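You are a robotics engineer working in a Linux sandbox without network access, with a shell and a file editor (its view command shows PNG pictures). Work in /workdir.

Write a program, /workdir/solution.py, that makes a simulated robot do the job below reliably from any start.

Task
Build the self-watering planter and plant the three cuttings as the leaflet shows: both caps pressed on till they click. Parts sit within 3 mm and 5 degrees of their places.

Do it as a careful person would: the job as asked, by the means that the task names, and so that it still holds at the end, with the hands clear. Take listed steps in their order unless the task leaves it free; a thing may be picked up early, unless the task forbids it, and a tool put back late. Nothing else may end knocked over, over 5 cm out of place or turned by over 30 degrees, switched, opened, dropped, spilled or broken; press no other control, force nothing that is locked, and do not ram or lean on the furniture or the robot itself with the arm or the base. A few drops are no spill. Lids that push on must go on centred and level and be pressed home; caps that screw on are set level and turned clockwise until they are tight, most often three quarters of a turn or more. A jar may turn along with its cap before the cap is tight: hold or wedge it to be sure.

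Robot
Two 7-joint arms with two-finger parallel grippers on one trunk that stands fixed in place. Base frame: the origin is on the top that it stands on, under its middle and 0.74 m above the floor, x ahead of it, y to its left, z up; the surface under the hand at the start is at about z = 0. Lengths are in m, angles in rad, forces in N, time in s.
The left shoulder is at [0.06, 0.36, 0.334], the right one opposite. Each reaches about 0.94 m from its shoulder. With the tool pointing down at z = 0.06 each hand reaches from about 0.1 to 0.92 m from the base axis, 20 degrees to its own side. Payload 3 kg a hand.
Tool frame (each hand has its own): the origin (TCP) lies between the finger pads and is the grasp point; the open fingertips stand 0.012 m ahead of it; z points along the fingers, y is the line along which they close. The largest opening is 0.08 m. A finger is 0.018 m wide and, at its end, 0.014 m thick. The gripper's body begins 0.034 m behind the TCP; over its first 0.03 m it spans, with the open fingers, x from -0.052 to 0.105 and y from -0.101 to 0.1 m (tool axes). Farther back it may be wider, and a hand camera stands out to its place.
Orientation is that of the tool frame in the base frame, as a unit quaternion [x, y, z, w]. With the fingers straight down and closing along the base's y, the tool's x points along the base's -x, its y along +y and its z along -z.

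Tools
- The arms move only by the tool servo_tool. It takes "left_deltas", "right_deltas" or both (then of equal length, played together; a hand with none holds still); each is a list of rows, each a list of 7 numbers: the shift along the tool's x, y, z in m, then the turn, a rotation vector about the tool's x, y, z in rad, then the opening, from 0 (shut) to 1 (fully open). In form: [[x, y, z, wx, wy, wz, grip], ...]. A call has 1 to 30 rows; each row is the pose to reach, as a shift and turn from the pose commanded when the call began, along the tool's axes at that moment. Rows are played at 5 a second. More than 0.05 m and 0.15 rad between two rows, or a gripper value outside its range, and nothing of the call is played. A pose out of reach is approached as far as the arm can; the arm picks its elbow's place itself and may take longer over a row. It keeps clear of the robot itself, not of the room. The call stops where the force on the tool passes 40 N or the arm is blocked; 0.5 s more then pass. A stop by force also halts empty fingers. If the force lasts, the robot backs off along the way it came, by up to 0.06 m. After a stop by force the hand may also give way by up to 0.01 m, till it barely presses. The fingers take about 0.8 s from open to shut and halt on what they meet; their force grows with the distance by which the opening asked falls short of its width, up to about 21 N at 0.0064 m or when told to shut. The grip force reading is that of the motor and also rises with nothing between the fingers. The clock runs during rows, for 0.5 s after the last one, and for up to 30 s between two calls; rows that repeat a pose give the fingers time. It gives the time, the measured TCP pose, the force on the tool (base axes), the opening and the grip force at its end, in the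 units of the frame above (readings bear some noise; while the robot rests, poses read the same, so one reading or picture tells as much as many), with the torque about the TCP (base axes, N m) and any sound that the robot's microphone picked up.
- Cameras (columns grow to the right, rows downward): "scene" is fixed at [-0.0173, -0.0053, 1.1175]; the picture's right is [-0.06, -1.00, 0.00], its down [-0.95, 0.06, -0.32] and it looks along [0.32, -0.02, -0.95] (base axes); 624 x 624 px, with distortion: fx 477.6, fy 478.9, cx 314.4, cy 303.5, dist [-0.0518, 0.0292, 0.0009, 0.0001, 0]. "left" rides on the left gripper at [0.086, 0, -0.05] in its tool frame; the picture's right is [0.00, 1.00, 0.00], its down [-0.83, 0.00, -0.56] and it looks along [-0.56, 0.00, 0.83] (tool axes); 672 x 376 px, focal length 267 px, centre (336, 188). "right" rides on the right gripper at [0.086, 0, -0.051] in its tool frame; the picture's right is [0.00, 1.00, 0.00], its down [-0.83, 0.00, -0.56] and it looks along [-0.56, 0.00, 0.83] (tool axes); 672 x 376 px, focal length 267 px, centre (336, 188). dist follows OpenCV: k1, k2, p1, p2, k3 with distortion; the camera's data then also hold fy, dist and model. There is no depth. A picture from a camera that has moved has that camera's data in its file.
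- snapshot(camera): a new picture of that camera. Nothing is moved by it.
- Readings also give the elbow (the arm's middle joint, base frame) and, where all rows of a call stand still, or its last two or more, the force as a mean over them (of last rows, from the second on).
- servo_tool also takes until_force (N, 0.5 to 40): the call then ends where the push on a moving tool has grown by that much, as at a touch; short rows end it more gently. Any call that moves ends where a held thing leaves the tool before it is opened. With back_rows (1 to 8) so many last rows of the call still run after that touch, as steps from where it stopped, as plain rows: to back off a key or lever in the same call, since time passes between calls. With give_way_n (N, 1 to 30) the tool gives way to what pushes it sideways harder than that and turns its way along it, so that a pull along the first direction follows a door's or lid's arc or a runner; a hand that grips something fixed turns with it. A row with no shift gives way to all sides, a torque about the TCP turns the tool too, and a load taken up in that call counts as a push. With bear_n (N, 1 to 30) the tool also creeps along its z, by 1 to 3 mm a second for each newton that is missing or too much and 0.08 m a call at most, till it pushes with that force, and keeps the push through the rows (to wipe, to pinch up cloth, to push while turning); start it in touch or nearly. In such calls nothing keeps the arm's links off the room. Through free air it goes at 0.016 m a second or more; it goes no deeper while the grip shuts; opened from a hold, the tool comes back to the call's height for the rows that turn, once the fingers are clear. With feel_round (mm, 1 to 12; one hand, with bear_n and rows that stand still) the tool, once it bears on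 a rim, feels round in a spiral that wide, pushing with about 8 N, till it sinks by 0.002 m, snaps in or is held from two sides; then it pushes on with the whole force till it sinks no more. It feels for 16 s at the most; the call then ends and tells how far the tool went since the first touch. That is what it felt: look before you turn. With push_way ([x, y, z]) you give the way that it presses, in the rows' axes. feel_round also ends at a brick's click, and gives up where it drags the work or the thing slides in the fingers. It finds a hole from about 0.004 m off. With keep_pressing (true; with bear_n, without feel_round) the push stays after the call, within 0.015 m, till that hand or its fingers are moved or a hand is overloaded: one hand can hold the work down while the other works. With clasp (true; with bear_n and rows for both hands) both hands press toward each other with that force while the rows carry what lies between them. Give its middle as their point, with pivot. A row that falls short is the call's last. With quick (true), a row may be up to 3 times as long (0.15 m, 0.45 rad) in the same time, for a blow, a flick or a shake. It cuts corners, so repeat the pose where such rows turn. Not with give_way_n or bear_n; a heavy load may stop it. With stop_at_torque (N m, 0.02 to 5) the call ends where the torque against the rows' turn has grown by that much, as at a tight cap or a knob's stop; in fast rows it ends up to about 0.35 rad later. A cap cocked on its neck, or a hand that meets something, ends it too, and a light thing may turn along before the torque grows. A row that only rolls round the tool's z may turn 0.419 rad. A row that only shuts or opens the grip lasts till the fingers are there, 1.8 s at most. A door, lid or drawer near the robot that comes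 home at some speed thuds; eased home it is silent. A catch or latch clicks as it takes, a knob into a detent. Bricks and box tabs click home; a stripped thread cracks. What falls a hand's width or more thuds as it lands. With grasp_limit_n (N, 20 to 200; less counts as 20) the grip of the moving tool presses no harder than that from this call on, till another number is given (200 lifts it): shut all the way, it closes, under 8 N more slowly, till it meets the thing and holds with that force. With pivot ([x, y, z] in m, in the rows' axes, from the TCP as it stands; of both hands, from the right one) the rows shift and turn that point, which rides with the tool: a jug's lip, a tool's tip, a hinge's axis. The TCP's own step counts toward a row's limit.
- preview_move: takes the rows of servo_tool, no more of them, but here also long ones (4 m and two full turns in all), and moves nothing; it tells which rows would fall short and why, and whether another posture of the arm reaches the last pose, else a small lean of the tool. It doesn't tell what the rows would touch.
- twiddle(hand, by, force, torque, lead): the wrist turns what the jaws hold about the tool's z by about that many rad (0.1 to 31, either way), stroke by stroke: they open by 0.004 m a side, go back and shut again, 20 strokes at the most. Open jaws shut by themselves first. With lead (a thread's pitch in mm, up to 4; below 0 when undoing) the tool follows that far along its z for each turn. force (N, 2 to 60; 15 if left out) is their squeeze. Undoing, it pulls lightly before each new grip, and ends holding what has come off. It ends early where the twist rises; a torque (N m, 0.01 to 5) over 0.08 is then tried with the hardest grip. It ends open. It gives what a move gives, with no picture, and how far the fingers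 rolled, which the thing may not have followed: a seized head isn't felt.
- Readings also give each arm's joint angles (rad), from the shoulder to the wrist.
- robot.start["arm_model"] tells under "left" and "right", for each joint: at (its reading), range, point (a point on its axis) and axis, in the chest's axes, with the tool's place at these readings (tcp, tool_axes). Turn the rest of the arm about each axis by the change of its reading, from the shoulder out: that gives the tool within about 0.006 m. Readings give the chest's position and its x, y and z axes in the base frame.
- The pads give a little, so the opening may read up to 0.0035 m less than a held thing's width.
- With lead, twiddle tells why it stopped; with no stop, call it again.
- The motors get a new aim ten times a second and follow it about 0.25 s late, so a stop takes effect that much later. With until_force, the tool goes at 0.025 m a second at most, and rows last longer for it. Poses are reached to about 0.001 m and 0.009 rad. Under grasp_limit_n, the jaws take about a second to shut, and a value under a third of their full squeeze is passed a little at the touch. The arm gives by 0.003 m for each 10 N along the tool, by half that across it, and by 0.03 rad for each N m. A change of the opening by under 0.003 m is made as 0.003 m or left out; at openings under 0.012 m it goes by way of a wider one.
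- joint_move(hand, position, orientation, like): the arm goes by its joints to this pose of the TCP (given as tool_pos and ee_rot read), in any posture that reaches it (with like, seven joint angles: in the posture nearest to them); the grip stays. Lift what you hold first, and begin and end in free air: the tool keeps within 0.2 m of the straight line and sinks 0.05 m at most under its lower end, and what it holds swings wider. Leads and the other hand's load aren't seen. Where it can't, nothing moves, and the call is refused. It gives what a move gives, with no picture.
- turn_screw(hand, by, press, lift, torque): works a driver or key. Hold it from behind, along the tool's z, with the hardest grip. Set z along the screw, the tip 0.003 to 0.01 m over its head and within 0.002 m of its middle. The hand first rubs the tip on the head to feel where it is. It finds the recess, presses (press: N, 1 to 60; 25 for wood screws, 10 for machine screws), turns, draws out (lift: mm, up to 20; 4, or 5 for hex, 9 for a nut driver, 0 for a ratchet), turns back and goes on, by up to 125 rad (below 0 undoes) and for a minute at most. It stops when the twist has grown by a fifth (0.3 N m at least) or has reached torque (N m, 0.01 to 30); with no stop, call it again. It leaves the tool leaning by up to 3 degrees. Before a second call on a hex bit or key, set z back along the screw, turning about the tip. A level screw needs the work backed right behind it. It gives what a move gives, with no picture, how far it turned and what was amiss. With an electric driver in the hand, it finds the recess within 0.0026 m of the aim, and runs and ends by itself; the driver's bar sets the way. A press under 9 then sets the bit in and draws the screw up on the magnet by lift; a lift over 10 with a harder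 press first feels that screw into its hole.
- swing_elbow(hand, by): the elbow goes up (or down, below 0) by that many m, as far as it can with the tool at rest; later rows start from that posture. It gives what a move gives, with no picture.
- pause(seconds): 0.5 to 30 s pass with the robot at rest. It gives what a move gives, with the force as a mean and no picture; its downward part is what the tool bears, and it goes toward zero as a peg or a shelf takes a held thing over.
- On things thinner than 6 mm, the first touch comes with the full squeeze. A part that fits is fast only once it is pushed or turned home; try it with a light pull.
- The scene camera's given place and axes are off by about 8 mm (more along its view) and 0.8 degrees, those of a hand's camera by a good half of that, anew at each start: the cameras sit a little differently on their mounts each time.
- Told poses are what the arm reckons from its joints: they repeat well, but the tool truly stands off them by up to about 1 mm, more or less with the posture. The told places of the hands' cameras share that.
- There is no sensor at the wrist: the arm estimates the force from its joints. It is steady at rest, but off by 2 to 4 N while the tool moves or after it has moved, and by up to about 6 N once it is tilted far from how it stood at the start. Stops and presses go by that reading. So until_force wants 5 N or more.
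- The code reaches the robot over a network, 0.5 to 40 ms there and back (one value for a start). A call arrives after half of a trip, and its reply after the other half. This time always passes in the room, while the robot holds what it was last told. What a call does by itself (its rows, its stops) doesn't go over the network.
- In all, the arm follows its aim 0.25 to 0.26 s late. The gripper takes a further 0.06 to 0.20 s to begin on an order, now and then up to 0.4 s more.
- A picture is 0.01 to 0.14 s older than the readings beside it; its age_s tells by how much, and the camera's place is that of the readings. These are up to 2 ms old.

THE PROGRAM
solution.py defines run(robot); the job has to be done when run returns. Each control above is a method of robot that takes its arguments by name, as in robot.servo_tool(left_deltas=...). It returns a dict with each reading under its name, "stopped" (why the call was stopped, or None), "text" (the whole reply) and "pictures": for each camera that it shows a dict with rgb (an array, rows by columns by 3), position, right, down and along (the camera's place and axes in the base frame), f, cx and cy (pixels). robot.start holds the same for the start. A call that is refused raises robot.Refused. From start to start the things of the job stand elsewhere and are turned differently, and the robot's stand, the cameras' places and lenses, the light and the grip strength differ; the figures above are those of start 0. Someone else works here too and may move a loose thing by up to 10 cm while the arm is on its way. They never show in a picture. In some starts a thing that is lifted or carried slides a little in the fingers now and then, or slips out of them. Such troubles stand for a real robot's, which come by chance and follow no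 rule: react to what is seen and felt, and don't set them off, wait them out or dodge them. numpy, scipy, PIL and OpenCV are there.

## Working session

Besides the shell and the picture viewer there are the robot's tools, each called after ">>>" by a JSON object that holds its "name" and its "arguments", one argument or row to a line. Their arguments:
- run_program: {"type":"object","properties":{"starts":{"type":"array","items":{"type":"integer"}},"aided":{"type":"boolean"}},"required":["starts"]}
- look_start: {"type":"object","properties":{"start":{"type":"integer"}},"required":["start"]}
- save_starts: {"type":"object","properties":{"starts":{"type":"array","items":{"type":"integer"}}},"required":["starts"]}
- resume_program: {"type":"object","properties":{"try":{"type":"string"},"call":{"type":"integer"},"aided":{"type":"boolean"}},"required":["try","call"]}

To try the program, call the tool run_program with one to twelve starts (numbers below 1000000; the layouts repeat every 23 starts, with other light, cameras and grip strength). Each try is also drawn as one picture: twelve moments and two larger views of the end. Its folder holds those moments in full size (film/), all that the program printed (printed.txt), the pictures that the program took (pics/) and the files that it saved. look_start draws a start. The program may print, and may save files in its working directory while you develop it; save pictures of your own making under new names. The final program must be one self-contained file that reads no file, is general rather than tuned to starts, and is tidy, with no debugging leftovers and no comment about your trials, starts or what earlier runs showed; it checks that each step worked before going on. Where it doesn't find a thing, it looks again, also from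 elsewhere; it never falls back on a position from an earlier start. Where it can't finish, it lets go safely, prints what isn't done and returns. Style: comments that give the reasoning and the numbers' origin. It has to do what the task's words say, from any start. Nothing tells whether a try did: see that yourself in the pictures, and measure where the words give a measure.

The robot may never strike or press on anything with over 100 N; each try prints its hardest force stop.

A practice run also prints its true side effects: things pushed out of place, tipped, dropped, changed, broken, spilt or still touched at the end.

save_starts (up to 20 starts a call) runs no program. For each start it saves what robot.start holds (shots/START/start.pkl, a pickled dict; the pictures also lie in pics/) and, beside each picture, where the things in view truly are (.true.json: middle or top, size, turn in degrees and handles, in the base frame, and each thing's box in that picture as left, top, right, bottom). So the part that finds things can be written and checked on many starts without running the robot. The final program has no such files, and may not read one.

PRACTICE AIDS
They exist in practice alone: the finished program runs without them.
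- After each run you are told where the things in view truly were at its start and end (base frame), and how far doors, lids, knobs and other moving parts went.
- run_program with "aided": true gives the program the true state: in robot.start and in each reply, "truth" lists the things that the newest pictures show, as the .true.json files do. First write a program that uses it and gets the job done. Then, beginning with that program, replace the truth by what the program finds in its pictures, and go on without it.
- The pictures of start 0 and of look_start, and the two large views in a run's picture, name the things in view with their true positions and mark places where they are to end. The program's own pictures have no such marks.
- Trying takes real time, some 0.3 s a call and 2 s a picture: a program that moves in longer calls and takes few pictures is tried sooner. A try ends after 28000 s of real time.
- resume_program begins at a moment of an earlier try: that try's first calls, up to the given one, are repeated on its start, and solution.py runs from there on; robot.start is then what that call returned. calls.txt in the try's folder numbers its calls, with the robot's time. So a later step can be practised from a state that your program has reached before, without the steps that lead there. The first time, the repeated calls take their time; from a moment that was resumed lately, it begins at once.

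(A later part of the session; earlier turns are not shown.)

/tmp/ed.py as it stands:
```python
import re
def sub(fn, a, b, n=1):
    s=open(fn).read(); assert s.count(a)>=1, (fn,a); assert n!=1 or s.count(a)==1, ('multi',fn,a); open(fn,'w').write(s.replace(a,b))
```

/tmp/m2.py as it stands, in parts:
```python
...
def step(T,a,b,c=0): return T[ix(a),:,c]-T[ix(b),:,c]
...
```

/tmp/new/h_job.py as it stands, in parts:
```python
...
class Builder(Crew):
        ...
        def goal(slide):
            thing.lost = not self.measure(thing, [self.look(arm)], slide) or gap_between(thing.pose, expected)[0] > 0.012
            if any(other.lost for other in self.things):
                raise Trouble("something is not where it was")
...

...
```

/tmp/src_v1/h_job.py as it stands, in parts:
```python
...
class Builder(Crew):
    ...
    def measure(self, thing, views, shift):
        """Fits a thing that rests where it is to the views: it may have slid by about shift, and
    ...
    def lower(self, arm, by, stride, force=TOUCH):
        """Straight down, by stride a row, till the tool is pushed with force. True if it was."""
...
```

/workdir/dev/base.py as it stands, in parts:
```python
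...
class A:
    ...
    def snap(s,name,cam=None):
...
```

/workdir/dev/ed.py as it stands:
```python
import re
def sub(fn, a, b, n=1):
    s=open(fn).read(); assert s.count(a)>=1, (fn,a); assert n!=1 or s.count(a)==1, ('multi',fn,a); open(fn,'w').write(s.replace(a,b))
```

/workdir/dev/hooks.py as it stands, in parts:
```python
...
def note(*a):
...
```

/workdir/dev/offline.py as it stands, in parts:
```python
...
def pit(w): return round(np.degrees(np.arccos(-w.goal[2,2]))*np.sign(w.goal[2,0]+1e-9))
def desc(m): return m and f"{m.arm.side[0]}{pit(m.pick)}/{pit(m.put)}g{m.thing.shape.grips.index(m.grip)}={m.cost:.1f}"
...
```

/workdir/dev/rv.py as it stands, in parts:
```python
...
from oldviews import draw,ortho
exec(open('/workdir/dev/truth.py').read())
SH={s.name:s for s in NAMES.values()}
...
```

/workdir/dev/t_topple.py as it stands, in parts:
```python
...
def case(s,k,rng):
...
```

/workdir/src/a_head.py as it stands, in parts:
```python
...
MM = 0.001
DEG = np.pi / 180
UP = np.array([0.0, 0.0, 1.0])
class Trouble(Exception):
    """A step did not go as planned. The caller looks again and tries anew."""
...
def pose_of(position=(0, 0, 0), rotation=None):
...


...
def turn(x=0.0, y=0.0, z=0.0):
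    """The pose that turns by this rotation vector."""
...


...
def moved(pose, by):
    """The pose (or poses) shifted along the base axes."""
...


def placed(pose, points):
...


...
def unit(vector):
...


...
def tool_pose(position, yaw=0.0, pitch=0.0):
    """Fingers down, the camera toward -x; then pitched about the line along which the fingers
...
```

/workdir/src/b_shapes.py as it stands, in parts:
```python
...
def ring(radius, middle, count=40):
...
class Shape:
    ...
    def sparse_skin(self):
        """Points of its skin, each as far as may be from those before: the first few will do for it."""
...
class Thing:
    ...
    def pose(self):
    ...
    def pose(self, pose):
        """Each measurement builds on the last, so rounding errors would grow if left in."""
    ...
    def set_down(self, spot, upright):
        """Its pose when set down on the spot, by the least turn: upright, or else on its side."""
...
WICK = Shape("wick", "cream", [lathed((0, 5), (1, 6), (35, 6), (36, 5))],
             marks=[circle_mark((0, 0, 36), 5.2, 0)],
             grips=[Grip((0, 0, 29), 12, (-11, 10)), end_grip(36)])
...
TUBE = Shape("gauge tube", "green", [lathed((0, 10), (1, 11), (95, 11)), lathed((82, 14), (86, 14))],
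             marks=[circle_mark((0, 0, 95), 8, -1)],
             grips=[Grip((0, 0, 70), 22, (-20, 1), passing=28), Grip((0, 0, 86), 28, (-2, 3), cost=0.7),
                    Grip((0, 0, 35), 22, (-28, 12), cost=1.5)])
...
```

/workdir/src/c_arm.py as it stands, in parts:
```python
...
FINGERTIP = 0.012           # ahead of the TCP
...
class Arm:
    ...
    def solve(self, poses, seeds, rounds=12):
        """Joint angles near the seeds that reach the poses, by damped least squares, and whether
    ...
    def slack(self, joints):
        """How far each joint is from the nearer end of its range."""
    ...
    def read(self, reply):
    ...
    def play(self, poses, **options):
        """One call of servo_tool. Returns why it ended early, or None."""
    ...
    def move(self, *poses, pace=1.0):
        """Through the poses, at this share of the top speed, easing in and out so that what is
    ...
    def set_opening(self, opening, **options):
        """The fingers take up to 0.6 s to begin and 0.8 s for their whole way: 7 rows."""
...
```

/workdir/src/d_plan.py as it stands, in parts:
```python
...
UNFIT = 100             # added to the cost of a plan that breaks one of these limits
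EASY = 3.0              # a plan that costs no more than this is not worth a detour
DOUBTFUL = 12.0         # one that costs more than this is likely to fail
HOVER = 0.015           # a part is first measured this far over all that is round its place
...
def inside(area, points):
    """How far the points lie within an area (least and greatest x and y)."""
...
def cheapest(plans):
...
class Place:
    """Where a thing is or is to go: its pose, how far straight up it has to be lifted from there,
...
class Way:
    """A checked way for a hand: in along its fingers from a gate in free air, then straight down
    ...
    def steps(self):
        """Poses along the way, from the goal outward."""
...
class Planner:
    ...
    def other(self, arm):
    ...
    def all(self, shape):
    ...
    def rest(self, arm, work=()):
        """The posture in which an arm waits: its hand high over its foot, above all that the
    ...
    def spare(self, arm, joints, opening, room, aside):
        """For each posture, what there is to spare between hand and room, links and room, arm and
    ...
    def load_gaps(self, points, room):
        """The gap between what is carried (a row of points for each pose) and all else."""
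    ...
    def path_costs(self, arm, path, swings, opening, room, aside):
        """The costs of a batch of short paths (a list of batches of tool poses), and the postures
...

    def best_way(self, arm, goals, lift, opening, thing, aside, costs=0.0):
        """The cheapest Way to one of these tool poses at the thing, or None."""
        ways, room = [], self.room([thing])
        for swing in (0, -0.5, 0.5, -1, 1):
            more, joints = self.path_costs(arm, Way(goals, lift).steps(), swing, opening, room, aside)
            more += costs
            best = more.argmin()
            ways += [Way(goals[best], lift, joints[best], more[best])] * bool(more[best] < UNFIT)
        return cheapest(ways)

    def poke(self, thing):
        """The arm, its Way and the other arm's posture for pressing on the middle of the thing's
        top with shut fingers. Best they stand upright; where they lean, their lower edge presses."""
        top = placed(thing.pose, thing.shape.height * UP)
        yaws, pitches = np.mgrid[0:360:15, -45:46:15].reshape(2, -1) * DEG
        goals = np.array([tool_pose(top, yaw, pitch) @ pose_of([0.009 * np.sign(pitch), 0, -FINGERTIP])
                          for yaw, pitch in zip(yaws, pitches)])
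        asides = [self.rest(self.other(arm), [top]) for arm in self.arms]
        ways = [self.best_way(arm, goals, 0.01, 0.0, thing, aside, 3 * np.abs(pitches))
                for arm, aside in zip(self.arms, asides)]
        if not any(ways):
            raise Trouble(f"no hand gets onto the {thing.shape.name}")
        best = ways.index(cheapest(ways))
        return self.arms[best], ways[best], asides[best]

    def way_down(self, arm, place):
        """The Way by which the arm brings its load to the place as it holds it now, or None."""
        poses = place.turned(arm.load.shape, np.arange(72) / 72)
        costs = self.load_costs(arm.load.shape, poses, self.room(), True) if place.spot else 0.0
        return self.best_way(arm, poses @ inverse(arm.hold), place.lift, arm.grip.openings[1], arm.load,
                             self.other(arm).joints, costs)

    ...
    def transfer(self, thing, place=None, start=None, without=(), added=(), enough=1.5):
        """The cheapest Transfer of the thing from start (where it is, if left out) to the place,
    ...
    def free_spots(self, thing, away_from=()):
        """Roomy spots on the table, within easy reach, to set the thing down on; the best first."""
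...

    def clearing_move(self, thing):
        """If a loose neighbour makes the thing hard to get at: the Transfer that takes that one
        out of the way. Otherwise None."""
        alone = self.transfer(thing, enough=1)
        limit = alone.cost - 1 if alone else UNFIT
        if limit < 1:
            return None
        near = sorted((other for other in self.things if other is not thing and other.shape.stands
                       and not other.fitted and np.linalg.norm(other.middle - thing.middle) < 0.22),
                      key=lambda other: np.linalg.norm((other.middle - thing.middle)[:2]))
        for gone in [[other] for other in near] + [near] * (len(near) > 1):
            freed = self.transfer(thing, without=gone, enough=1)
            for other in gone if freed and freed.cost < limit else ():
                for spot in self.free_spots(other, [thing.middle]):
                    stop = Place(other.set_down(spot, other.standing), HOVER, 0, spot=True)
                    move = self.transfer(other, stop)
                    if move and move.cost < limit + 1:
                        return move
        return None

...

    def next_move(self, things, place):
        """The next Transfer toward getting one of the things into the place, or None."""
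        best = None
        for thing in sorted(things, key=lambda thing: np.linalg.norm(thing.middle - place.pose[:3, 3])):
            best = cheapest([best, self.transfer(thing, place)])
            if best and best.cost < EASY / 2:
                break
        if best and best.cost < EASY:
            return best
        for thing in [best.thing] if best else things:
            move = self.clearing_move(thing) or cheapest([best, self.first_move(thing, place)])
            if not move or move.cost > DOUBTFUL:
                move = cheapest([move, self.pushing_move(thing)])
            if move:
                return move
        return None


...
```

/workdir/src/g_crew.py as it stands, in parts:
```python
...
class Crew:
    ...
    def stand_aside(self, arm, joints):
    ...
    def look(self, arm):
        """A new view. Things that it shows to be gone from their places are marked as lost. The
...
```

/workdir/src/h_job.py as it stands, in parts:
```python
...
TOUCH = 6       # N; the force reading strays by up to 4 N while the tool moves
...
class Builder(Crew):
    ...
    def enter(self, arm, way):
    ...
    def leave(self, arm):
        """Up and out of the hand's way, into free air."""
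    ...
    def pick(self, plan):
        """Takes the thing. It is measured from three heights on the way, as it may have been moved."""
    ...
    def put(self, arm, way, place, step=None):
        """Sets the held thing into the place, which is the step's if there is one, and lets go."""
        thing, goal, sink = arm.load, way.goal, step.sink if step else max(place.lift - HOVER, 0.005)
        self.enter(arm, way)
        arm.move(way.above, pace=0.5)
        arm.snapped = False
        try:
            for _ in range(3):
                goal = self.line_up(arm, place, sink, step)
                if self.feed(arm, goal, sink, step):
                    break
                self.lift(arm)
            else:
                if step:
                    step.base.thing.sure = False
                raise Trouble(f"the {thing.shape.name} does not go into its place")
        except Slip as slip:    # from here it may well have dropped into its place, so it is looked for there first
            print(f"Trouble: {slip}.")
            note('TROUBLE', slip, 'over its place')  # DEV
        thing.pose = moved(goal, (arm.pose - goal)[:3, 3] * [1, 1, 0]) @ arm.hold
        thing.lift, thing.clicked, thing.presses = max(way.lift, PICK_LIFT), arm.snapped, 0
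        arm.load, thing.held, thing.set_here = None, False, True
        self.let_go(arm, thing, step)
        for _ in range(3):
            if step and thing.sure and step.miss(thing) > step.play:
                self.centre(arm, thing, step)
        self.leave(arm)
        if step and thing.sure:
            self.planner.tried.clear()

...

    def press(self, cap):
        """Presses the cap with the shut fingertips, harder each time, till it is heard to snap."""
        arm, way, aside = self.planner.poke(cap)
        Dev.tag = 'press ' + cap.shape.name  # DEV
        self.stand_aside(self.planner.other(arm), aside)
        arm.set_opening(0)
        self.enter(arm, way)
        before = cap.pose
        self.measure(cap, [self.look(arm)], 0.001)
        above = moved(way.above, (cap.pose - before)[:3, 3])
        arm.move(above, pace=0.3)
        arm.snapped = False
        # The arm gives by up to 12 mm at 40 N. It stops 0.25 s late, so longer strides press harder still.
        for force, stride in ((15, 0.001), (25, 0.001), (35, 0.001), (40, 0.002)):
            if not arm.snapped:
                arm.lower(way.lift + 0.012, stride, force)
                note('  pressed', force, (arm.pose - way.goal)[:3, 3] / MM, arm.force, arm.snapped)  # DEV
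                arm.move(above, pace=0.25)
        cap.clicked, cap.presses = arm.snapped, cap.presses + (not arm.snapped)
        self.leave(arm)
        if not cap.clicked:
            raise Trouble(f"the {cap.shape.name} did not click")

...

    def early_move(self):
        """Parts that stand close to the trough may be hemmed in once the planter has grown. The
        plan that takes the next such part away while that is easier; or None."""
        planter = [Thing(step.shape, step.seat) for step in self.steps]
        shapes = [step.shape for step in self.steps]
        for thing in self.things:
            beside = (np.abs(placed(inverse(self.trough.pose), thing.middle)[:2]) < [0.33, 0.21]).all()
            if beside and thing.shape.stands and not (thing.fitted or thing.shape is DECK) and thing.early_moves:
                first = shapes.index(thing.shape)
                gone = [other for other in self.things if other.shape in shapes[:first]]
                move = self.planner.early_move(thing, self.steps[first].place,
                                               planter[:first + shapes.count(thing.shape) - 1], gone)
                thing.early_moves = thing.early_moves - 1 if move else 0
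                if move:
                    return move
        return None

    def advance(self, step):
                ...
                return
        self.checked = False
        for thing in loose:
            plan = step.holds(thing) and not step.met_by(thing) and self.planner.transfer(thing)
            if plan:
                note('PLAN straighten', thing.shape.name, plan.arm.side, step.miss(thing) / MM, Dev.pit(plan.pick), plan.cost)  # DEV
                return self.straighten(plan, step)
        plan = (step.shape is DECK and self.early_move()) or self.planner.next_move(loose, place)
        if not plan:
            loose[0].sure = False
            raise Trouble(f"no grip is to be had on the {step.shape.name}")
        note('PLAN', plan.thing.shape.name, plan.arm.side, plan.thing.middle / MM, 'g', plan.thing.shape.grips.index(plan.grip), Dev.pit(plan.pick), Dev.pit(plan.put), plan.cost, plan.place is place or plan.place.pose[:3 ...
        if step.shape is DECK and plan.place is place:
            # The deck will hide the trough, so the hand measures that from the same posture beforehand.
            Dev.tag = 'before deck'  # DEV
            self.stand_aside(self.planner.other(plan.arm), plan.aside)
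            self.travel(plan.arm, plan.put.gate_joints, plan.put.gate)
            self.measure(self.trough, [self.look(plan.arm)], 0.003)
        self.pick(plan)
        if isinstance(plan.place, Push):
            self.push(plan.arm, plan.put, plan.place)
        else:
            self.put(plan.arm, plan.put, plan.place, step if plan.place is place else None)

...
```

```bash
cd /workdir && sed '/# DEV$/d' src/c_arm.py | sed -n '1,60p;120,300p'
```

```text
# ----------------------------------------------------------------------------- the arms

FULL_OPENING = 0.08
FINGERTIP = 0.012           # ahead of the TCP
CAMERA_LEAN = 34.3 * DEG    # at this pitch of the tool its camera looks straight down
ROW_SHIFT, ROW_TURN, ROWS_PER_CALL = 0.048, 0.14, 30    # just inside servo_tool's limits
LONGEST_SWING = 0.9         # of a joint in one joint_move: the tool then strays little from a straight line


def hand_boxes(opening):
    """The hand as boxes in the tool frame (lows, highs): two fingertips, two finger roots, the
    body, the block on its back, the camera, its stalk and the handle on the wrist."""
    half = opening / 2 / MM
    boxes = np.array([
        [-9, half, -7, 9, half + 14, 12], [-9, -half - 14, -7, 9, -half, 12],
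        [-11, half + 8, -34, 11, half + 26, -7], [-11, -half - 26, -34, 11, -half - 8, -7],
        [-20, -101, -112, 20, 101, -34], [-52, -17, -82, -20, 17, -44],
        [73, -16, -83, 108, 16, -47], [20, -6, -98, 76, 6, -68],
        [-80, -80, -158, 0, 0, -110]]) * MM
    return boxes[:, :3], boxes[:, 3:]


def camera_pose(picture):
    """A camera's frame has x to the right, y down and z along its view."""
    return trued(pose_of(picture["position"], np.array([picture["right"], picture["down"], picture["along"]]).T))


class Arm:
    """One arm: a model of its joints, and moves of its tool to poses in the base frame."""

    # Radii of the balls that link_balls sets along the arm: shoulder (2), upper arm (2),
    # elbow (2), forearm (6), wrist (4).
    BALLS = np.array([65, 65, 60, 60, 60, 60, 60, 60, 45, 45, 50, 50, 55, 50, 50, 46]) * MM

    def __init__(self, robot, side):
        self.robot, self.side = robot, side
        model = robot.start["arm_model"][side]
        chest = pose_of(robot.start["chest position"], np.array(robot.start["chest axes"]).T)
        self.reference = np.array(model["at"])
        self.limits = np.array(model["range"])
        self.points = placed(chest, model["point"])
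        self.axes = unit(np.array(model["axis"]) @ chest[:3, :3].T)
        self.crosses = np.cross(np.eye(3)[None], self.axes[:, None, :])
        self.tool = trued(chest @ pose_of(model["tcp"], np.array(model["tool_axes"]).T))
        self.base = np.array([*self.points[0, :2], 0.0])
        self.snapped = False            # a cap has been heard to snap
        self.read(robot.start)
        self.aim = self.pose            # the pose last commanded: rows count from it
        self.opening = FULL_OPENING     # the opening last asked for
        self.mounts = []
        self.note_mount(robot.start["pictures"][side])
        self.camera_error = np.eye(4)   # from the camera's told pose to its true one
        self.gains = np.ones(3, np.float32)     # even out the camera's brightness and colour cast
        self.way = None                 # the Way that the hand is on; None in free air
        self.load = self.grip = self.origin = None      # the held thing, its Grip, the Place it came from
        self.hold = np.eye(4)           # the held thing's pose in the tool frame

    # -- model
            shoulder + 0.07 * axes[:, 1], shoulder - 0.07 * axes[:, 1],
            0.6 * shoulder + 0.4 * upper, 0.3 * shoulder + 0.7 * upper,
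            elbow + 0.055 * axes[:, 3], elbow - 0.055 * axes[:, 3],
            wrist - 0.31 * along, wrist - 0.22 * along,
            wrist - 0.11 * along + 0.07 * axes[:, 5], wrist - 0.11 * along - 0.07 * axes[:, 5],
            wrist + 0.075 * axes[:, 5], wrist - 0.075 * axes[:, 5],
            wrist, *[poses[:, :3, 3] - back * poses[:, :3, 2] for back in (0.247, 0.197, 0.152)],
        ], 1)

    # -- moves

    def read(self, reply):
        rotation = Rotation.from_quat(reply[f"{self.side}_ee_rot"]).as_matrix()
        self.pose = pose_of(reply[f"{self.side}_tool_pos"], rotation)
        self.joints = np.array(reply[f"{self.side}_joint angles"])
        self.force = np.array(reply[f"{self.side}_force"])
        self.width = reply[f"{self.side}_gripper_width"]
        self.snapped |= bool(re.search(r"heard:.*(snap|click)", reply["text"]))
        self.reply = reply

    def note_mount(self, picture):
        """The camera's told pose in the tool frame, as a mean that evens out the readings' noise."""
        self.mounts.append(inverse(self.pose) @ camera_pose(picture))
        self.mount = trued(np.mean(self.mounts[:12], 0))

    def rows(self, poses):
        back = inverse(self.aim)
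        steps = [back @ pose for pose in poses]
        grip = self.opening / FULL_OPENING
        return {f"{self.side}_deltas": [
            [*s[:3, 3].tolist(), *rotation_vector(s[:3, :3]).tolist(), grip] for s in steps]}

    def play(self, poses, **options):
        """One call of servo_tool. Returns why it ended early, or None."""
        self.read(self.robot.servo_tool(**self.rows(poses), **options))
        stopped = self.reply["stopped"]
        if not stopped and "out of reach" in self.reply["text"]:
            stopped = "out of reach"
        strayed = np.linalg.norm(self.pose[:3, 3] - poses[-1][:3, 3]) > 0.004
        self.aim = self.pose if stopped or strayed or "bear_n" in options else poses[-1]
        if stopped and "left the tool" in stopped:
            raise Slip(self)
        return stopped

    def heed(self, stopped):
        """On a way that should be free, any early end is trouble."""
        if stopped:
            raise Slip(self) if "left the tool" in stopped else Blocked(f"the {self.side} hand was stopped: {stopped}")

    def move(self, *poses, pace=1.0):
        """Through the poses, at this share of the top speed, easing in and out so that what is
        held does not turn in the pads."""
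        knots = [self.aim, *poses]
        lengths = [max(*np.divide(gap_between(a, b), (ROW_SHIFT, ROW_TURN)), 1e-9) for a, b in zip(knots, knots[1:])]
        marks = np.r_[0, np.cumsum(lengths)] / pace
        # Long ways are cut into equal calls, each with half-speed first and last rows, and one
        # more in which the arm comes to rest.
        calls = int(np.ceil(marks[-1] / (ROWS_PER_CALL - 2)))
        for call in range(calls):
            steps = np.r_[0.5, np.ones(int(np.ceil(marks[-1] / calls)) - 1), 0.5, 0]
            shares = (call + np.cumsum(steps) / steps.sum()) / calls
            places = np.interp(shares * marks[-1], marks, np.arange(len(knots)))
            whole = np.minimum(places.astype(int), len(knots) - 2)
            self.heed(self.play([between(knots[k], knots[k + 1], place - k) for k, place in zip(whole, places)]))

    def creep(self, shift, stride, force):
        """Along the shift, stride a row, till the tool is pushed back with force. True if it was."""
        count = int(np.ceil(np.linalg.norm(shift) / stride))
        poses = [moved(self.aim, shift * k / count) for k in range(1, count + 1)]
        for first in range(0, count, ROWS_PER_CALL):
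            stopped = self.play(poses[first:first + ROWS_PER_CALL], until_force=force)
            if stopped:
                self.heed(stopped == "out of reach" and stopped)
                return True
        return False

    def lower(self, by, stride, force):
        return self.creep(-by * UP, stride, force)

    def swing(self, like):
        """To this posture in a straight line of the joints, so that the elbow goes the planned way
        too. Where such a move is refused, rows take the tool along the same way."""
        poses = self.forward(np.linspace(self.joints, like, 12))[0]
        try:
            self.read(self.robot.joint_move(
                hand=self.side, position=poses[-1, :3, 3].tolist(), like=like.tolist(),
                orientation=Rotation.from_matrix(poses[-1, :3, :3]).as_quat().tolist()))
        except self.robot.Refused:
            self.move(*poses[1:], pace=0.7)
        else:
            self.aim = self.pose
            self.heed(self.reply["stopped"])

    def follow(self, postures):
        """Through the postures. If something is in the way, the arm goes back the way it came."""
        for start, end in zip([self.joints, *postures], postures):
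            swings = np.linspace(start, end, int(np.abs(end - start).max() / LONGEST_SWING) + 2)
            for before, like in zip(swings, swings[1:]):
                try:
                    self.swing(like)
                except Blocked:
                    self.swing(before)
                    raise

    def set_opening(self, opening, **options):
        """The fingers take up to 0.6 s to begin and 0.8 s for their whole way: 7 rows."""
        self.opening = float(np.clip(opening, 0, FULL_OPENING))
        self.play([self.aim] * 7, **options)
```

```bash
cd /workdir && cat dev/r_run.py; echo ----; cat dev/r_drop.py; echo ----; cat build_drop; echo ----; cat dev/hooks.py; echo; ./py - <<'EOF'
import sys; sys.path.insert(0,'dev')
import glob,pickle
for d in sorted(glob.glob('runs/03[236]_*')):
    try: t=open(d+'/log.txt').read()
    except: continue
    print(d,[l[:90] for l in t.splitlines() if 'DROP' in l and 'filler' in l])
EOF
```

```text
_run = run
def run(robot):
    t0 = time.process_time()
    try: _run(Spy(robot))
    except Exception: note(traceback.format_exc()); print(Dev.lines[-1][-900:])
    note('cpu', time.process_time() - t0, 'MB', Dev.mem()); dump()
----
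# drop parts on their way (first carry of each part, with some chance); go on without what cannot be recovered
Dev.most_calls, Dev.most_troubles = 2400, 30
_travel = Crew.travel; _done = set(); Dev.chance = 0.5
def travel(self, arm, joints, pose=None):
    if not hasattr(Dev, 'rnd'): Dev.rnd = np.random.default_rng(int(abs(self.robot.start['left_tool_pos'][0]) * 1e4 + self.robot.start['pictures']['left']['rgb'].sum()))
    if arm.load and id(arm.load) not in _done:
        _done.add(id(arm.load))
        many = sum(t.shape is arm.load.shape for t in self.things)
        if Dev.rnd.uniform() < {CUTTING: .45, ARCH: .55, DECK: .5, WICK: .1, POT: .15}.get(arm.load.shape, .3):
            route = RouteSearch(self.planner, arm, joints).best()
            if route:
                pts = np.vstack([np.linspace(a, b, 20) for a, b in zip([arm.joints, *route], route)])
                k = Dev.rnd.integers(len(pts))
                arm.follow([*route[:k // 20], pts[k]])
                note('DROP', arm.load.shape.name, (arm.pose @ arm.hold)[:3, 3] / MM)
                try: arm.set_opening(arm.width + 0.012)
                except Trouble: pass
                arm.set_opening(0)
                raise Slip(arm)
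    return _travel(self, arm, joints, pose)
Crew.travel = travel
def give_up(self, shape, why):
    note('GIVE UP', shape.name, why)
    gone = [s for s in self.steps if s.shape is shape and not s.thing][-1:]
    for s in self.steps:
        if s.base in gone: gone.append(s)
    self.steps = [s for s in self.steps if s not in gone]
_update = Crew.update_map
def update_map(self):
    try: _update(self)
    except DeadEnd as e:
        for t in [t for t in self.things if t.lost or not t.sure]:
            if t.shape.large: raise
            self.things.remove(t); give_up(self, t.shape, e)
Crew.update_map = update_map
_advance = Builder.advance; _fails = {}
def advance(self, step):
    try: _advance(self, step)
    except Trouble as e:
        _fails[id(step)] = _fails.get(id(step), 0) + 1
        if _fails[id(step)] >= 6 and step.shape is not DECK: give_up(self, step.shape, e)
        raise
Builder.advance = advance
import inspect as _i
_run = run
def run(robot):
    t0 = time.process_time()
    try: _run(Spy(robot))
    except Exception: note(traceback.format_exc()); print(Dev.lines[-1][-900:])
    note('cpu', time.process_time() - t0, 'MB', Dev.mem()); dump()
----
#!/bin/bash
./build dev/r_drop.py && sed -i 's/troubles > 20 or/troubles > 60 or/; s/range(8 \* len(self.steps))/range(200)/; s/^        print(f"Trouble: {trouble}.")$/        pass/' solution.py
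----


# ---- dev hooks
import pickle, time, traceback
np.set_printoptions(suppress=True, precision=1, linewidth=170)
class Dev:
    truth = []; views = []; lines = []; robot = None; tag = ''; last = None; t = 0
def note(*a):
    Dev.lines.append(f'[{Dev.t:.0f}s #{Dev.robot.n}] ' + ' '.join(f'{x:.2f}' if isinstance(x, float) else str(x) for x in a))
def absorb(reply):
    for t in reply.get('truth') or []:
        if t['name'] in NAMES:
            n = thing_of(t); n.rec = t
            Dev.truth = [o for o in Dev.truth if not (o.shape is n.shape and np.linalg.norm(o.middle - n.middle) < .012)] + [n]
class Spy:
    def __init__(s, r): s.r = r; s.start = r.start; s.Refused = r.Refused; s.n = 0; Dev.robot = s; absorb(r.start)
    def __getattr__(s, name):
        def call(**k):
            s.n += 1
            if s.n > Dev.most_calls: raise RuntimeError('dev cap on calls')
            try: o = getattr(s.r, name)(**k)
            except s.r.Refused as e:
                note('REFUSED', name, str(e)[:160]); raise
            Dev.t = o.get('time_s', Dev.t)
            if name == 'snapshot': Dev.last = o; absorb(o)
            if o.get('stopped') and 'until_force' not in k: note('STOP', name, o['stopped'][:140])
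            if name != 'preview_move' and 'out of reach' in o['text']: note('SHORT', o['text'][o['text'].index('out of reach') - 60:][:200].replace('\n', ' '))
            if 'heard' in o['text']: note('SOUND', name, o['text'][o['text'].index('heard'):][:80].replace('\n', ' '))
            Dev.calls.append((s.n, name, {a: b for a, b in k.items() if 'deltas' not in a}, [o.get(x + y) for x in ('left', 'right') for y in ('_joint angles', '_force', '_tool_pos')]))
            return o
        return call
_view_init = View.__init__
def _spy_view(self, arm, picture, balls, held=None):
    _view_init(self, arm, picture, balls, held)
    self.n = Dev.robot.n; self.truth = Dev.last.get('truth')
    Dev.views.append(dict(n=self.n, side=arm.side, pic={k: v for k, v in picture.items() if k != 'rgb'}, pose=arm.pose.copy(), width=arm.width, balls=balls.astype(np.float32), truth=self.truth, tag=Dev.tag,
                          held=held and held.shape.name, hold=arm.hold.copy(), mount=arm.mount.copy(), err=arm.camera_error.copy(), gains=arm.gains.copy(), things=[(t.shape.name, t.pose.copy(), t.fitted, t.held) for t in getattr(Dev, 'things', lambda: [])() if not t.lost]))
View.__init__ = _spy_view
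def dump():
    pickle.dump(dict(calls=Dev.calls, views=Dev.views, noways=Dev.noways, truth=[t.rec for t in Dev.truth]), open('dev.pkl', 'wb'))
    open('log.txt', 'w').write('\n'.join(Dev.lines) + '\n')
def _near(thing):
    c = [thing_of(t) for t in (Dev.last.get('truth') or []) if NAMES.get(t['name']) is thing.shape]; r = [t for t in (Dev.last.get('truth') or []) if NAMES.get(t['name']) is thing.shape]
    if not c: return None, None
    k = int(np.argmin([np.linalg.norm(t.middle - thing.middle) for t in c])); return c[k], r[k]
def _err(thing):
    t, r = _near(thing)
    return None if t is None else f"{(thing.middle - t.middle) / MM} tilt {tilt_of(thing.pose) / DEG:.1f}/{r['tilt']}" + (f" yaw {yaw_of(thing.pose) / DEG:.1f}/{r['yaw']}" if thing.shape.turns else '')
def _rec(thing):
    t, r = _near(thing)
    return r and (r['centre'], r['foot_top_z'], r['tilt'], r['yaw'])
Dev.err = _err; Dev.rec = _rec
Dev.pit = lambda w: f"p{np.degrees(np.arctan2(np.hypot(*w.goal[:2, 2]) * np.sign(w.goal[2, 0]), -w.goal[2, 2])):.0f}y{np.degrees(np.arctan2(-w.goal[0, 1], w.goal[1, 1])):.0f}"
Dev.top = lambda: ' '.join('%.2f/%.2f@%d,%d,%d/%d' % l for l in sorted(find.log, reverse=True)[:2])
def _noway(c, arm, joints):
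    note('NOWAY', arm.side, arm.joints, joints); Dev.noways.append(dict(side=arm.side, goal=joints, joints=[a.joints for a in c.arms], width=arm.width, fence=c.planner.fence, hold=arm.hold, things=[(t.shape.name, t.pose.copy(), t.held) for t in c.things]))
Dev.noway = _noway; Dev.noways = []
import resource
Dev.mem = lambda: resource.getrusage(resource.RUSAGE_SELF).ru_maxrss // 1024
Dev.most_calls = 1700; Dev.most_troubles = 7; Dev.troubles = 0
def _trouble():
    Dev.troubles += 1
    if Dev.troubles > Dev.most_troubles: raise RuntimeError('dev cap on troubles')
Dev.trouble = _trouble
Dev.calls = []

runs/032_start11 ['[3591s #2484] DROP filler cap [395.6  74.7 116.7]']
runs/032_start2 []
runs/032_start3 []
runs/032_start4 []
runs/032_start5 []
runs/032_start7 []
runs/033_start0 []
runs/033_start13 []
runs/033_start15 ['[689s #449] DROP filler cap [ 411.3 -243.6  147.1]']
runs/033_start16 []
runs/033_start20 []
runs/033_start9 ['[525s #339] DROP filler cap [372.3  18.8 130.2]']
```

```bash
cd /workdir && cat > /tmp/x.py <<'EOF'
import sys; sys.path.insert(0,'/workdir/dev')
from ed import sub
P='/workdir/src/d_plan.py'; H='/workdir/src/h_job.py'
sub(P,'''    def best_way(self, arm, goals, lift, opening, thing, aside, costs=0.0):
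        """The cheapest Way to one of these tool poses at the thing, or None."""
        ways, room = [], self.room([thing])
        for swing in (0, -0.5, 0.5, -1, 1):
            more, joints = self.path_costs(arm, Way(goals, lift).steps(), swing, opening, room, aside)
''','''    def best_way(self, arm, goals, lift, opening, thing, aside, costs=0.0, shifts=()):
        """The cheapest Way to one of these tool poses at the thing, from which the hand can go on by
        the shifts; or None."""
        ways, room = [], self.room([thing])
        path = [moved(goals, shift) for shift in shifts] + Way(goals, lift).steps()
        for swing in (0, -0.5, 0.5, -1, 1):
            more, joints = self.path_costs(arm, path, swing, opening, room, aside)
''')
s=open(P).read()
a=s.index('    def poke(self, thing):'); b=s.index('    def way_down(self')
s=s[:a]+'''    def poke(self, thing, tops, shifts=()):
        """The arm, its Way and the other arm's posture for pressing with shut fingers on one of these
        points of the thing; or None. Best they stand upright; where they lean, their lower edge presses."""
        yaws, pitches = np.mgrid[0:360:15, -45:46:15].reshape(2, -1) * DEG
        goals = np.array([tool_pose(top, yaw, pitch) @ pose_of([0.009 * np.sign(pitch), 0, -FINGERTIP])
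                          for top in tops for yaw, pitch in zip(yaws, pitches)])
        asides = [self.rest(self.other(arm), tops) for arm in self.arms]
        ways = [self.best_way(arm, goals, 0.01, 0.0, thing, aside, 3 * np.abs(np.tile(pitches, len(tops))), shifts)
                for arm, aside in zip(self.arms, asides)]
        best = ways.index(cheapest(ways))
        return ways[best] and (self.arms[best], ways[best], asides[best])

'''+s[b:]
open(P,'w').write(s)
sub(P,'''    def next_move(self, things, place):
''','''    def dragging_move(self, thing):
        """A thing that has fallen where no hand gets round it may still be in reach of a fingertip. A
        poke on its back, and the shift by which that draws it out to where it can be gripped; or None."""
        skin = placed(thing.pose, np.vstack([piece.skin for piece in thing.shape.body]))
        overhead = (thing.middle + 2 * placed(thing.pose, thing.shape.sparse_skin[:5])) / 3 + 0.05 * UP
        tops, room, lanes = skin[cKDTree(skin).query(overhead)[1]], self.room([thing]), []
        for shift in ring(0.05, [0, 0, 0], 16):
            lane = skin + np.linspace(0, shift, 11)[:, None] + HOVER / 2 * UP
            gaps = self.load_gaps(lane, room).clip(max=0.006)       # they should grow till they are ample
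            free = np.diff(gaps).min() > -0.001 and gaps[-1] > 0.005 and inside(self.table, lane[-1]).min() > 0.02
            onward = free and self.transfer(thing, start=Place(moved(thing.pose, shift)), enough=EASY)
            if onward:      # along itself a round thing slides, while across it rolls from under the fingers
                lanes.append((onward.cost - 4 * abs(unit(shift) @ thing.pose[:3, 2]), shift))
        for _, shift in sorted(lanes, key=lambda lane: lane[0])[:4]:
            poke = self.poke(thing, tops, [shift])
            if poke:
                return poke, shift
        return None

    def next_move(self, things, place):
''')
s=open(H).read()
a=s.index('    def press(self, cap):'); b=s.index('        arm.snapped = False\n        # The arm gives by')
s=s[:a]+'''    def point_at(self, thing, arm, way, aside):
        """Brings the shut fingertips to the top of their way onto the thing, as that is seen on the way."""
        self.stand_aside(self.planner.other(arm), aside)
        arm.set_opening(0)
        self.enter(arm, way)
        before = thing.middle
        self.measure(thing, [self.look(arm)], 0.001)
        arm.move(moved(way.above, thing.middle - before), pace=0.3)

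    def drag(self, thing, poke, shift):
        """Draws the thing along under the fingertips, which hold better on it than it does on the table."""
        Dev.tag = 'drag ' + thing.shape.name  # DEV
        arm, way, _ = poke
        self.point_at(thing, *poke)
        thing.sure = thing.set_here = False     # it is looked for half way along
        thing.pose = moved(thing.pose, shift / 2)
        if arm.lower(way.lift + 0.004, 0.001, TOUCH):
            note('  touched', (arm.pose - way.goal)[:3, 3] / MM, arm.force)  # DEV
            arm.play([moved(arm.aim, share * shift) for share in np.linspace(0, 1, 20)],
                     bear_n=TOUCH, push_way=(-arm.aim[2, :3]).tolist())
            note('  dragged', (arm.pose - way.goal)[:3, 3] / MM, arm.force, arm.reply['stopped'])  # DEV
        self.leave(arm)

    def press(self, cap):
        """Presses the cap with the shut fingertips, harder each time, till it is heard to snap."""
        Dev.tag = 'press ' + cap.shape.name  # DEV
        poke = self.planner.poke(cap, [placed(cap.pose, cap.shape.height * UP)])
        if not poke:
            raise Trouble(f"no hand gets onto the {cap.shape.name}")
        self.point_at(cap, *poke)
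        arm, way, _ = poke
        above = arm.aim
'''+s[b:]
open(H,'w').write(s)
sub(H,'''        if not plan:
            loose[0].sure = False
''','''        if not plan:
            for thing in loose:
                dragging = not (thing.standing and thing.bottom > 0.003) and self.planner.dragging_move(thing)
                if dragging:
                    note('PLAN drag', thing.shape.name, thing.middle / MM, dragging[1] / MM, dragging[0][0].side, Dev.pit(dragging[0][1]), dragging[0][1].cost)  # DEV
                    return self.drag(thing, *dragging)
            loose[0].sure = False
''')
EOF
./py /tmp/x.py && ./build dev/r_run.py && cat > dev/t_drag.py <<'EOF'
from t_topple import *
for a in sys.argv[1:]:
    s,k=map(int,a.split(','))
    if s==247:
        P,st,t,on=case(17,2,np.random.default_rng([0,17,2]))
        t.pose=Thing(WICK,turn(z=117*DEG)@turn(y=np.pi/2)).set_down(np.array([.053,-.466,0]),False)
        P.all(TUBE)[0].pose=pose_of([.454,.013,0])
    else: P,st,t,on=case(s,k,np.random.default_rng([0,s,k]))
    t0=time.time(); d=P.dragging_move(t)
    print(a,t.shape.name,(t.middle/MM).round(),t.pose[:3,2].round(2),d and (d[0][0].side,pit(d[0][1]),(d[0][1].goal[:3,3]/MM).round(),round(d[0][1].cost,1),(d[1]/MM).round()),f'{time.time()-t0:.0f}s',flush=True)
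EOF
export OMP_NUM_THREADS=1 OPENBLAS_NUM_THREADS=1; cat dev/load.py | head; (timeout 550 ./py dev/t_drag.py 247,0 17,2 17,8 > /tmp/d1.txt 2>&1 &); timeout 550 ./py dev/t_drag.py 2,8 5,1 7,2 3,12; sleep 5; cat /tmp/d1.txt
```

```text
2681 solution.py
import glob,pickle,sys,os,time
for _f in sorted(glob.glob('/workdir/src/*.py')): exec(compile(open(_f).read(),_f,'exec'))
np.set_printoptions(suppress=True,precision=2,linewidth=170)
2,8 gauge tube [83. 17. 14.] [-0.51 -0.86  0.  ] ('left', 30, array([94., 41., 40.]), np.float64(3.4), array([46., 19.,  0.])) 39s
5,1 wick [377.  26.   6.] [-0.7   0.71  0.  ] None 37s
7,2 wick [ 111. -271.    6.] [-0.92 -0.4   0.  ] None 37s
3,12 cane arch [ 356. -493.   24.] [-0.74  0.67  0.  ] ('right', 15, array([ 356., -436.,   42.]), np.float64(0.8), array([ 19., -46.,   0.])) 51s
247,0 wick [  53. -466.    6.] [-0.45  0.89  0.  ] None 46s
17,2 wick [  45. -474.    6.] [ 0.33  0.94 -0.  ] None 33s
17,8 gauge tube [ 141. -477.   14.] [0.86 0.51 0.  ] ('right', 45, array([ 118., -493.,   40.]), np.float64(5.4), array([-19., -46.,   0.])) 60s
```

```bash
cd /workdir && cat > dev/t_drag2.py <<'EOF'
from t_topple import *
for a in sys.argv[1:]:
    s,k=map(int,a.split(','))
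    if s==247:
        P,st,t,on=case(17,2,np.random.default_rng([0,17,2]))
        t.pose=Thing(WICK,turn(z=117*DEG)@turn(y=np.pi/2)).set_down(np.array([.053,-.466,0]),False)
        P.all(TUBE)[0].pose=pose_of([.454,.013,0])
    else: P,st,t,on=case(s,k,np.random.default_rng([0,s,k]))
    self=P; thing=t
    skin = placed(thing.pose, np.vstack([piece.skin for piece in thing.shape.body]))
    overhead = (thing.middle + 2 * placed(thing.pose, thing.shape.sparse_skin[:5])) / 3 + 0.05 * UP
    tops, room, lanes = skin[cKDTree(skin).query(overhead)[1]], self.room([thing]), []
    print(a,(t.middle/MM).round(),(tops/MM).round().tolist())
    for shift in ring(0.05, [0, 0, 0], 16):
        lane = skin + np.linspace(0, shift, 11)[:, None] + HOVER / 2 * UP
        gaps = self.load_gaps(lane, room).clip(max=0.006)
        free = np.diff(gaps).min() > -0.001 and gaps[-1] > 0.005
        if not free: continue
        onward = self.transfer(thing, start=Place(moved(thing.pose, shift)), enough=EASY)
        print('  ',(shift/MM).round(),(gaps/MM).round()[:4],desc(onward) if 0 else onward and round(onward.cost,1),flush=True)
    # why no poke
    yaws, pitches = np.mgrid[0:360:15, -60:61:15].reshape(2, -1) * DEG
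    goals = np.array([tool_pose(top, yaw, pitch) @ pose_of([0.009 * np.sign(pitch), 0, -FINGERTIP]) for top in tops for yaw, pitch in zip(yaws, pitches)])
    for arm in P.arms:
        aside=P.rest(P.other(arm),tops)
        for swing in (0,-1,1):
            c,j=P.path_costs(arm,Way(goals,.01).steps(),swing,0.,room,aside); b=c.argmin()
            jj,ok=arm.solve(goals[[b]],j[[b]],rounds=8)
            print('   ',arm.side,swing,round(c[b],1),'yaw',yaws[b%len(yaws)]/DEG,'pitch',pitches[b%len(yaws)]/DEG,P.spare(arm,jj,0.,room,aside)/MM,arm.slack(jj))
EOF
export OMP_NUM_THREADS=1 OPENBLAS_NUM_THREADS=1; (timeout 550 ./py dev/t_drag2.py 247,0 > /tmp/d1.txt 2>&1 &); timeout 550 ./py dev/t_drag2.py 5,1 7,2; cat /tmp/d1.txt
```

```text
5,1 [377.  26.   6.] [[386.0, 18.0, 12.0], [369.0, 35.0, 12.0], [383.0, 21.0, 12.0], [383.0, 21.0, 12.0], [372.0, 31.0, 12.0]]
   [50.  0.  0.] [6. 6. 6. 6.] None
   [46. 19.  0.] [6. 6. 6. 6.] None
   [35. 35.  0.] [6. 6. 6. 6.] None
   [19. 46.  0.] [6. 6. 6. 6.] None
   [ -0. -50.   0.] [6. 6. 6. 6.] None
   [ 19. -46.   0.] [6. 6. 6. 6.] None
   [ 35. -35.   0.] [6. 6. 6. 6.] None
   [ 46. -19.   0.] [6. 6. 6. 6.] None
    left 0 0.0 yaw 0.0 pitch 29.999999999999996 [[ 10.42 102.51  48.    48.  ]] [[2.14 1.21 2.86 0.81 2.42 1.44 1.73]]
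    left -1 0.4 yaw 0.0 pitch 29.999999999999996 [[ 10.42 102.51  18.7   48.  ]] [[1.16 0.82 1.86 0.89 1.74 1.8  2.14]]
    left 1 0.5 yaw 0.0 pitch 29.999999999999996 [[ 10.42 102.51  48.    48.  ]] [[2.49 0.76 1.86 0.83 2.23 1.51 0.98]]
    right 0 0.0 yaw 0.0 pitch 29.999999999999996 [[10.42 40.49 48.   48.  ]] [[2.06 1.13 2.86 0.96 2.39 1.49 1.65]]
    right -1 0.9 yaw 14.999999999999998 pitch 45.0 [[ 6.   45.1  34.18 48.  ]] [[1.28 0.56 1.86 1.33 1.79 1.35 2.2 ]]
    right 1 0.5 yaw 0.0 pitch 14.999999999999998 [[ 9.42 33.05 48.   48.  ]] [[2.6  0.77 1.86 0.85 1.95 1.4  0.7 ]]
7,2 [ 111. -271.    6.] [[122.0, -265.0, 12.0], [100.0, -275.0, 12.0], [118.0, -267.0, 12.0], [118.0, -267.0, 12.0], [104.0, -273.0, 12.0]]
   [50.  0.  0.] [6. 6. 6. 6.] None
   [46. 19.  0.] [6. 6. 6. 6.] 12.0
   [35. 35.  0.] [6. 6. 6. 6.] None
   [19. 46.  0.] [6. 6. 6. 6.] None
   [ 0. 50.  0.] [6. 6. 6. 6.] None
   [-19.  46.   0.] [6. 6. 6. 6.] None
   [-35.  35.   0.] [6. 6. 6. 6.] None
   [-46.  19.   0.] [6. 6. 6. 6.] None
   [ 35. -35.   0.] [6. 6. 6. 5.] None
   [ 46. -19.   0.] [6. 6. 6. 6.] None
    left 0 126.3 yaw 255.0 pitch -29.999999999999996 [[ -5.    14.92 -20.76  22.25]] [[1.29 1.01 2.86 1.12 1.22 0.71 1.77]]
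    left -1 167.5 yaw 105.0 pitch 45.0 [[-14.   -39.2  -41.45  48.  ]] [[0.25 0.46 1.86 1.06 0.33 1.02 0.35]]
    left 1 126.7 yaw 255.0 pitch -29.999999999999996 [[ -5.    14.92 -20.76  48.  ]] [[2.5  0.47 1.86 1.09 1.03 1.05 1.42]]
    right 0 143.9 yaw 75.0 pitch 45.0 [[ -6.    -3.8  -33.03  48.  ]] [[1.74 1.51 2.86 0.03 2.65 1.28 2.05]]
    right -1 160.0 yaw 75.0 pitch 45.0 [[ -6.    -3.8  -33.03 -15.37]] [[0.22 1.06 1.86 0.09 1.99 1.54 2.81]]
    right 1 149.5 yaw 45.0 pitch 59.99999999999999 [[-21.   -17.75  -7.65  39.62]] [[2.13 0.52 1.86 0.31 1.85 1.56 1.16]]
247,0 [  53. -466.    6.] [[59.0, -476.0, 12.0], [48.0, -455.0, 12.0], [57.0, -472.0, 12.0], [57.0, -472.0, 12.0], [50.0, -459.0, 12.0]]
   [50.  0.  0.] [-2.  0.  3.  5.] None
   [-46. -19.   0.] [-2. -2. -2. -2.] None
   [-35. -35.   0.] [-2. -1.  1.  3.] 9.0
   [-19. -46.   0.] [-2.  1.  4.  6.] 4.6
   [ -0. -50.   0.] [-2.  2.  6.  6.] 4.1
   [ 19. -46.   0.] [-2.  3.  6.  6.] 4.4
   [ 35. -35.   0.] [-2.  2.  6.  6.] 5.8
   [ 46. -19.   0.] [-2.  2.  5.  6.] 14.5
    left 0 205.3 yaw 90.0 pitch 45.0 [[  30.     23.95 -131.59   23.23]] [[1.26 0.57 2.86 1.29 2.74 0.38 0.41]]
    left -1 208.9 yaw 135.0 pitch 45.0 [[  30.     33.94 -121.06   13.14]] [[0.57 0.21 1.86 1.11 2.28 0.98 1.46]]
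    left 1 199.4 yaw 75.0 pitch 45.0 [[  30.     22.91 -114.93   15.47]] [[1.95 0.14 1.86 1.01 1.24 0.87 0.89]]
    right 0 116.1 yaw 285.0 pitch 59.99999999999999 [[-3.91 45.73 -7.36 48.  ]] [[1.43 1.33 2.86 0.23 2.73 1.56 2.07]]
    right -1 116.6 yaw 285.0 pitch 59.99999999999999 [[-3.91 27.25 -7.36 43.94]] [[2.69 0.54 1.86 0.32 1.88 1.59 2.74]]
    right 1 122.6 yaw 315.0 pitch 59.99999999999999 [[ -3.91  44.59 -12.62  28.83]] [[0.28 0.72 1.86 0.28 1.74 1.49 1.45]]
```

```bash
cd /workdir && cat > /tmp/x.py <<'EOF'
import sys; sys.path.insert(0,'/workdir/dev')
from ed import sub
P='/workdir/src/d_plan.py'; H='/workdir/src/h_job.py'
sub(P,'np.mgrid[0:360:15, -45:46:15]','np.mgrid[0:360:15, -50:51:10]')
s=open(P).read()
a=s.index('    def clearing_move(self, thing):'); b=s.index('    def early_move(self')
s=s[:a]+'''    def neighbours(self, thing):
        """The things round this one that could be set elsewhere; the nearest first."""
        return sorted((other for other in self.things if other is not thing and other.shape.stands
                       and not other.fitted and np.linalg.norm(other.middle - thing.middle) < 0.22),
                      key=lambda other: np.linalg.norm((other.middle - thing.middle)[:2]))

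    def removal(self, others, thing, limit):
        """A Transfer, cheaper than limit, that takes one of the others away from the thing; or None."""
        for other in others:
            for spot in self.free_spots(other, [thing.middle]):
                move = self.transfer(other, Place(other.set_down(spot, other.standing), HOVER, 0, spot=True))
                if move and move.cost < limit:
                    return move
        return None

    def clearing_move(self, thing):
        """If a loose neighbour makes the thing hard to get at: the Transfer that takes that one
        out of the way. Otherwise None."""
        alone = self.transfer(thing, enough=1)
        limit = alone.cost - 1 if alone else UNFIT
        if limit < 1:
            return None
        near = self.neighbours(thing)
        for gone in [[other] for other in near] + [near] * (len(near) > 1):
            freed = self.transfer(thing, without=gone, enough=1)
            move = freed and freed.cost < limit and self.removal(gone, thing, limit + 1)
            if move:
                return move
        return None

'''+s[b:]
open(P,'w').write(s)
sub(P,'''(thing.middle + 2 * placed(thing.pose, thing.shape.sparse_skin[:5])) / 3 + 0.05 * UP''','''0.2 * thing.middle + 0.8 * placed(thing.pose, thing.shape.sparse_skin[:4]) + 0.05 * UP''')
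sub(P,'''            onward = free and self.transfer(thing, start=Place(moved(thing.pose, shift)), enough=EASY)
''','''            onward = free and self.transfer(thing, None, Place(moved(thing.pose, shift)), self.neighbours(thing))
''')
sub(P,'''        poke on its back, and the shift by which that draws it out to where it can be gripped; or None."""
''','''        poke on its back, and the shift by which that draws it out to where it can be gripped; or None."""
        if thing.standing and thing.bottom > 0.003:     # in a hole
            return None
''')
sub(H,'''            for thing in loose:
                dragging = not (thing.standing and thing.bottom > 0.003) and self.planner.dragging_move(thing)
                if dragging:
                    note('PLAN drag', thing.shape.name, thing.middle / MM, dragging[1] / MM, dragging[0][0].side, Dev.pit(dragging[0][1]), dragging[0][1].cost)  # DEV
                    return self.drag(thing, *dragging)
            loose[0].sure = False
            raise Trouble(f"no grip is to be had on the {step.shape.name}")
''','''            return self.get_at(loose[self.random.integers(len(loose))])
''')
sub(H,'''    def advance(self, step):
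''','''    def get_at(self, thing):
        """For a thing that no hand can take: it is drawn out, or room is made round it. Failing
        that it is looked at anew."""
        dragging = self.planner.dragging_move(thing)
        if dragging:
            note('PLAN drag', thing.shape.name, thing.middle / MM, dragging[1] / MM, dragging[0][0].side, Dev.pit(dragging[0][1]), dragging[0][1].cost)  # DEV
            return self.drag(thing, *dragging)
        plan = not thing.standing and self.planner.removal(self.planner.neighbours(thing), thing, DOUBTFUL)
        if not plan:
            thing.sure = False
            raise Trouble(f"no grip is to be had on the {thing.shape.name}")
        note('PLAN removal', plan.thing.shape.name, plan.thing.middle / MM, plan.cost)  # DEV
        self.pick(plan)
        self.put(plan.arm, plan.put, plan.place)

    def advance(self, step):
''')
EOF
./py /tmp/x.py && ./build dev/r_run.py; export OMP_NUM_THREADS=1 OPENBLAS_NUM_THREADS=1; (timeout 550 ./py dev/t_drag.py 247,0 17,2 > /tmp/d1.txt 2>&1 &); timeout 550 ./py dev/t_drag.py 5,1 7,2; sleep 20; cat /tmp/d1.txt; sed -n '286,316p' runs/040_start247/calls.txt | tr '\n' ';'
```

```text
2702 solution.py
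5,1 wick [377.  26.   6.] [-0.7   0.71  0.  ] ('left', 0, array([386.,  18.,  24.]), np.float64(0.9), array([50.,  0.,  0.])) 46s
7,2 wick [ 111. -271.    6.] [-0.92 -0.4   0.  ] None 57s
247,0 wick [  53. -466.    6.] [-0.45  0.89  0.  ] None 47s
17,2 wick [  45. -474.    6.] [ 0.33  0.94 -0.  ] None 50s
286 434.3 s servo_tool;287 436.7 s servo_tool;288 437.8 s servo_tool;289 439.9 s servo_tool;290 441.3 s servo_tool;291 441.3 s snapshot;292 442.9 s servo_tool;293 472.8 s servo_tool;294 474.0 s joint_move;295 476.1 s joint_move;296 478.1 s joint_move;297 480.0 s joint_move;298 481.6 s joint_move;299 482.8 s servo_tool;300 482.8 s snapshot;301 484.2 s servo_tool;302 484.2 s snapshot;303 485.4 s servo_tool;304 488.4 s servo_tool;305 488.4 s snapshot;306 490.8 s servo_tool;307 492.1 s servo_tool;308 493.2 s servo_tool;309 494.8 s servo_tool;310 496.4 s joint_move;311 497.6 s servo_tool;312 499.5 s joint_move;313 500.6 s servo_tool;314 500.7 s snapshot;315 502.4 s joint_move;316 503.6 s servo_tool;
```

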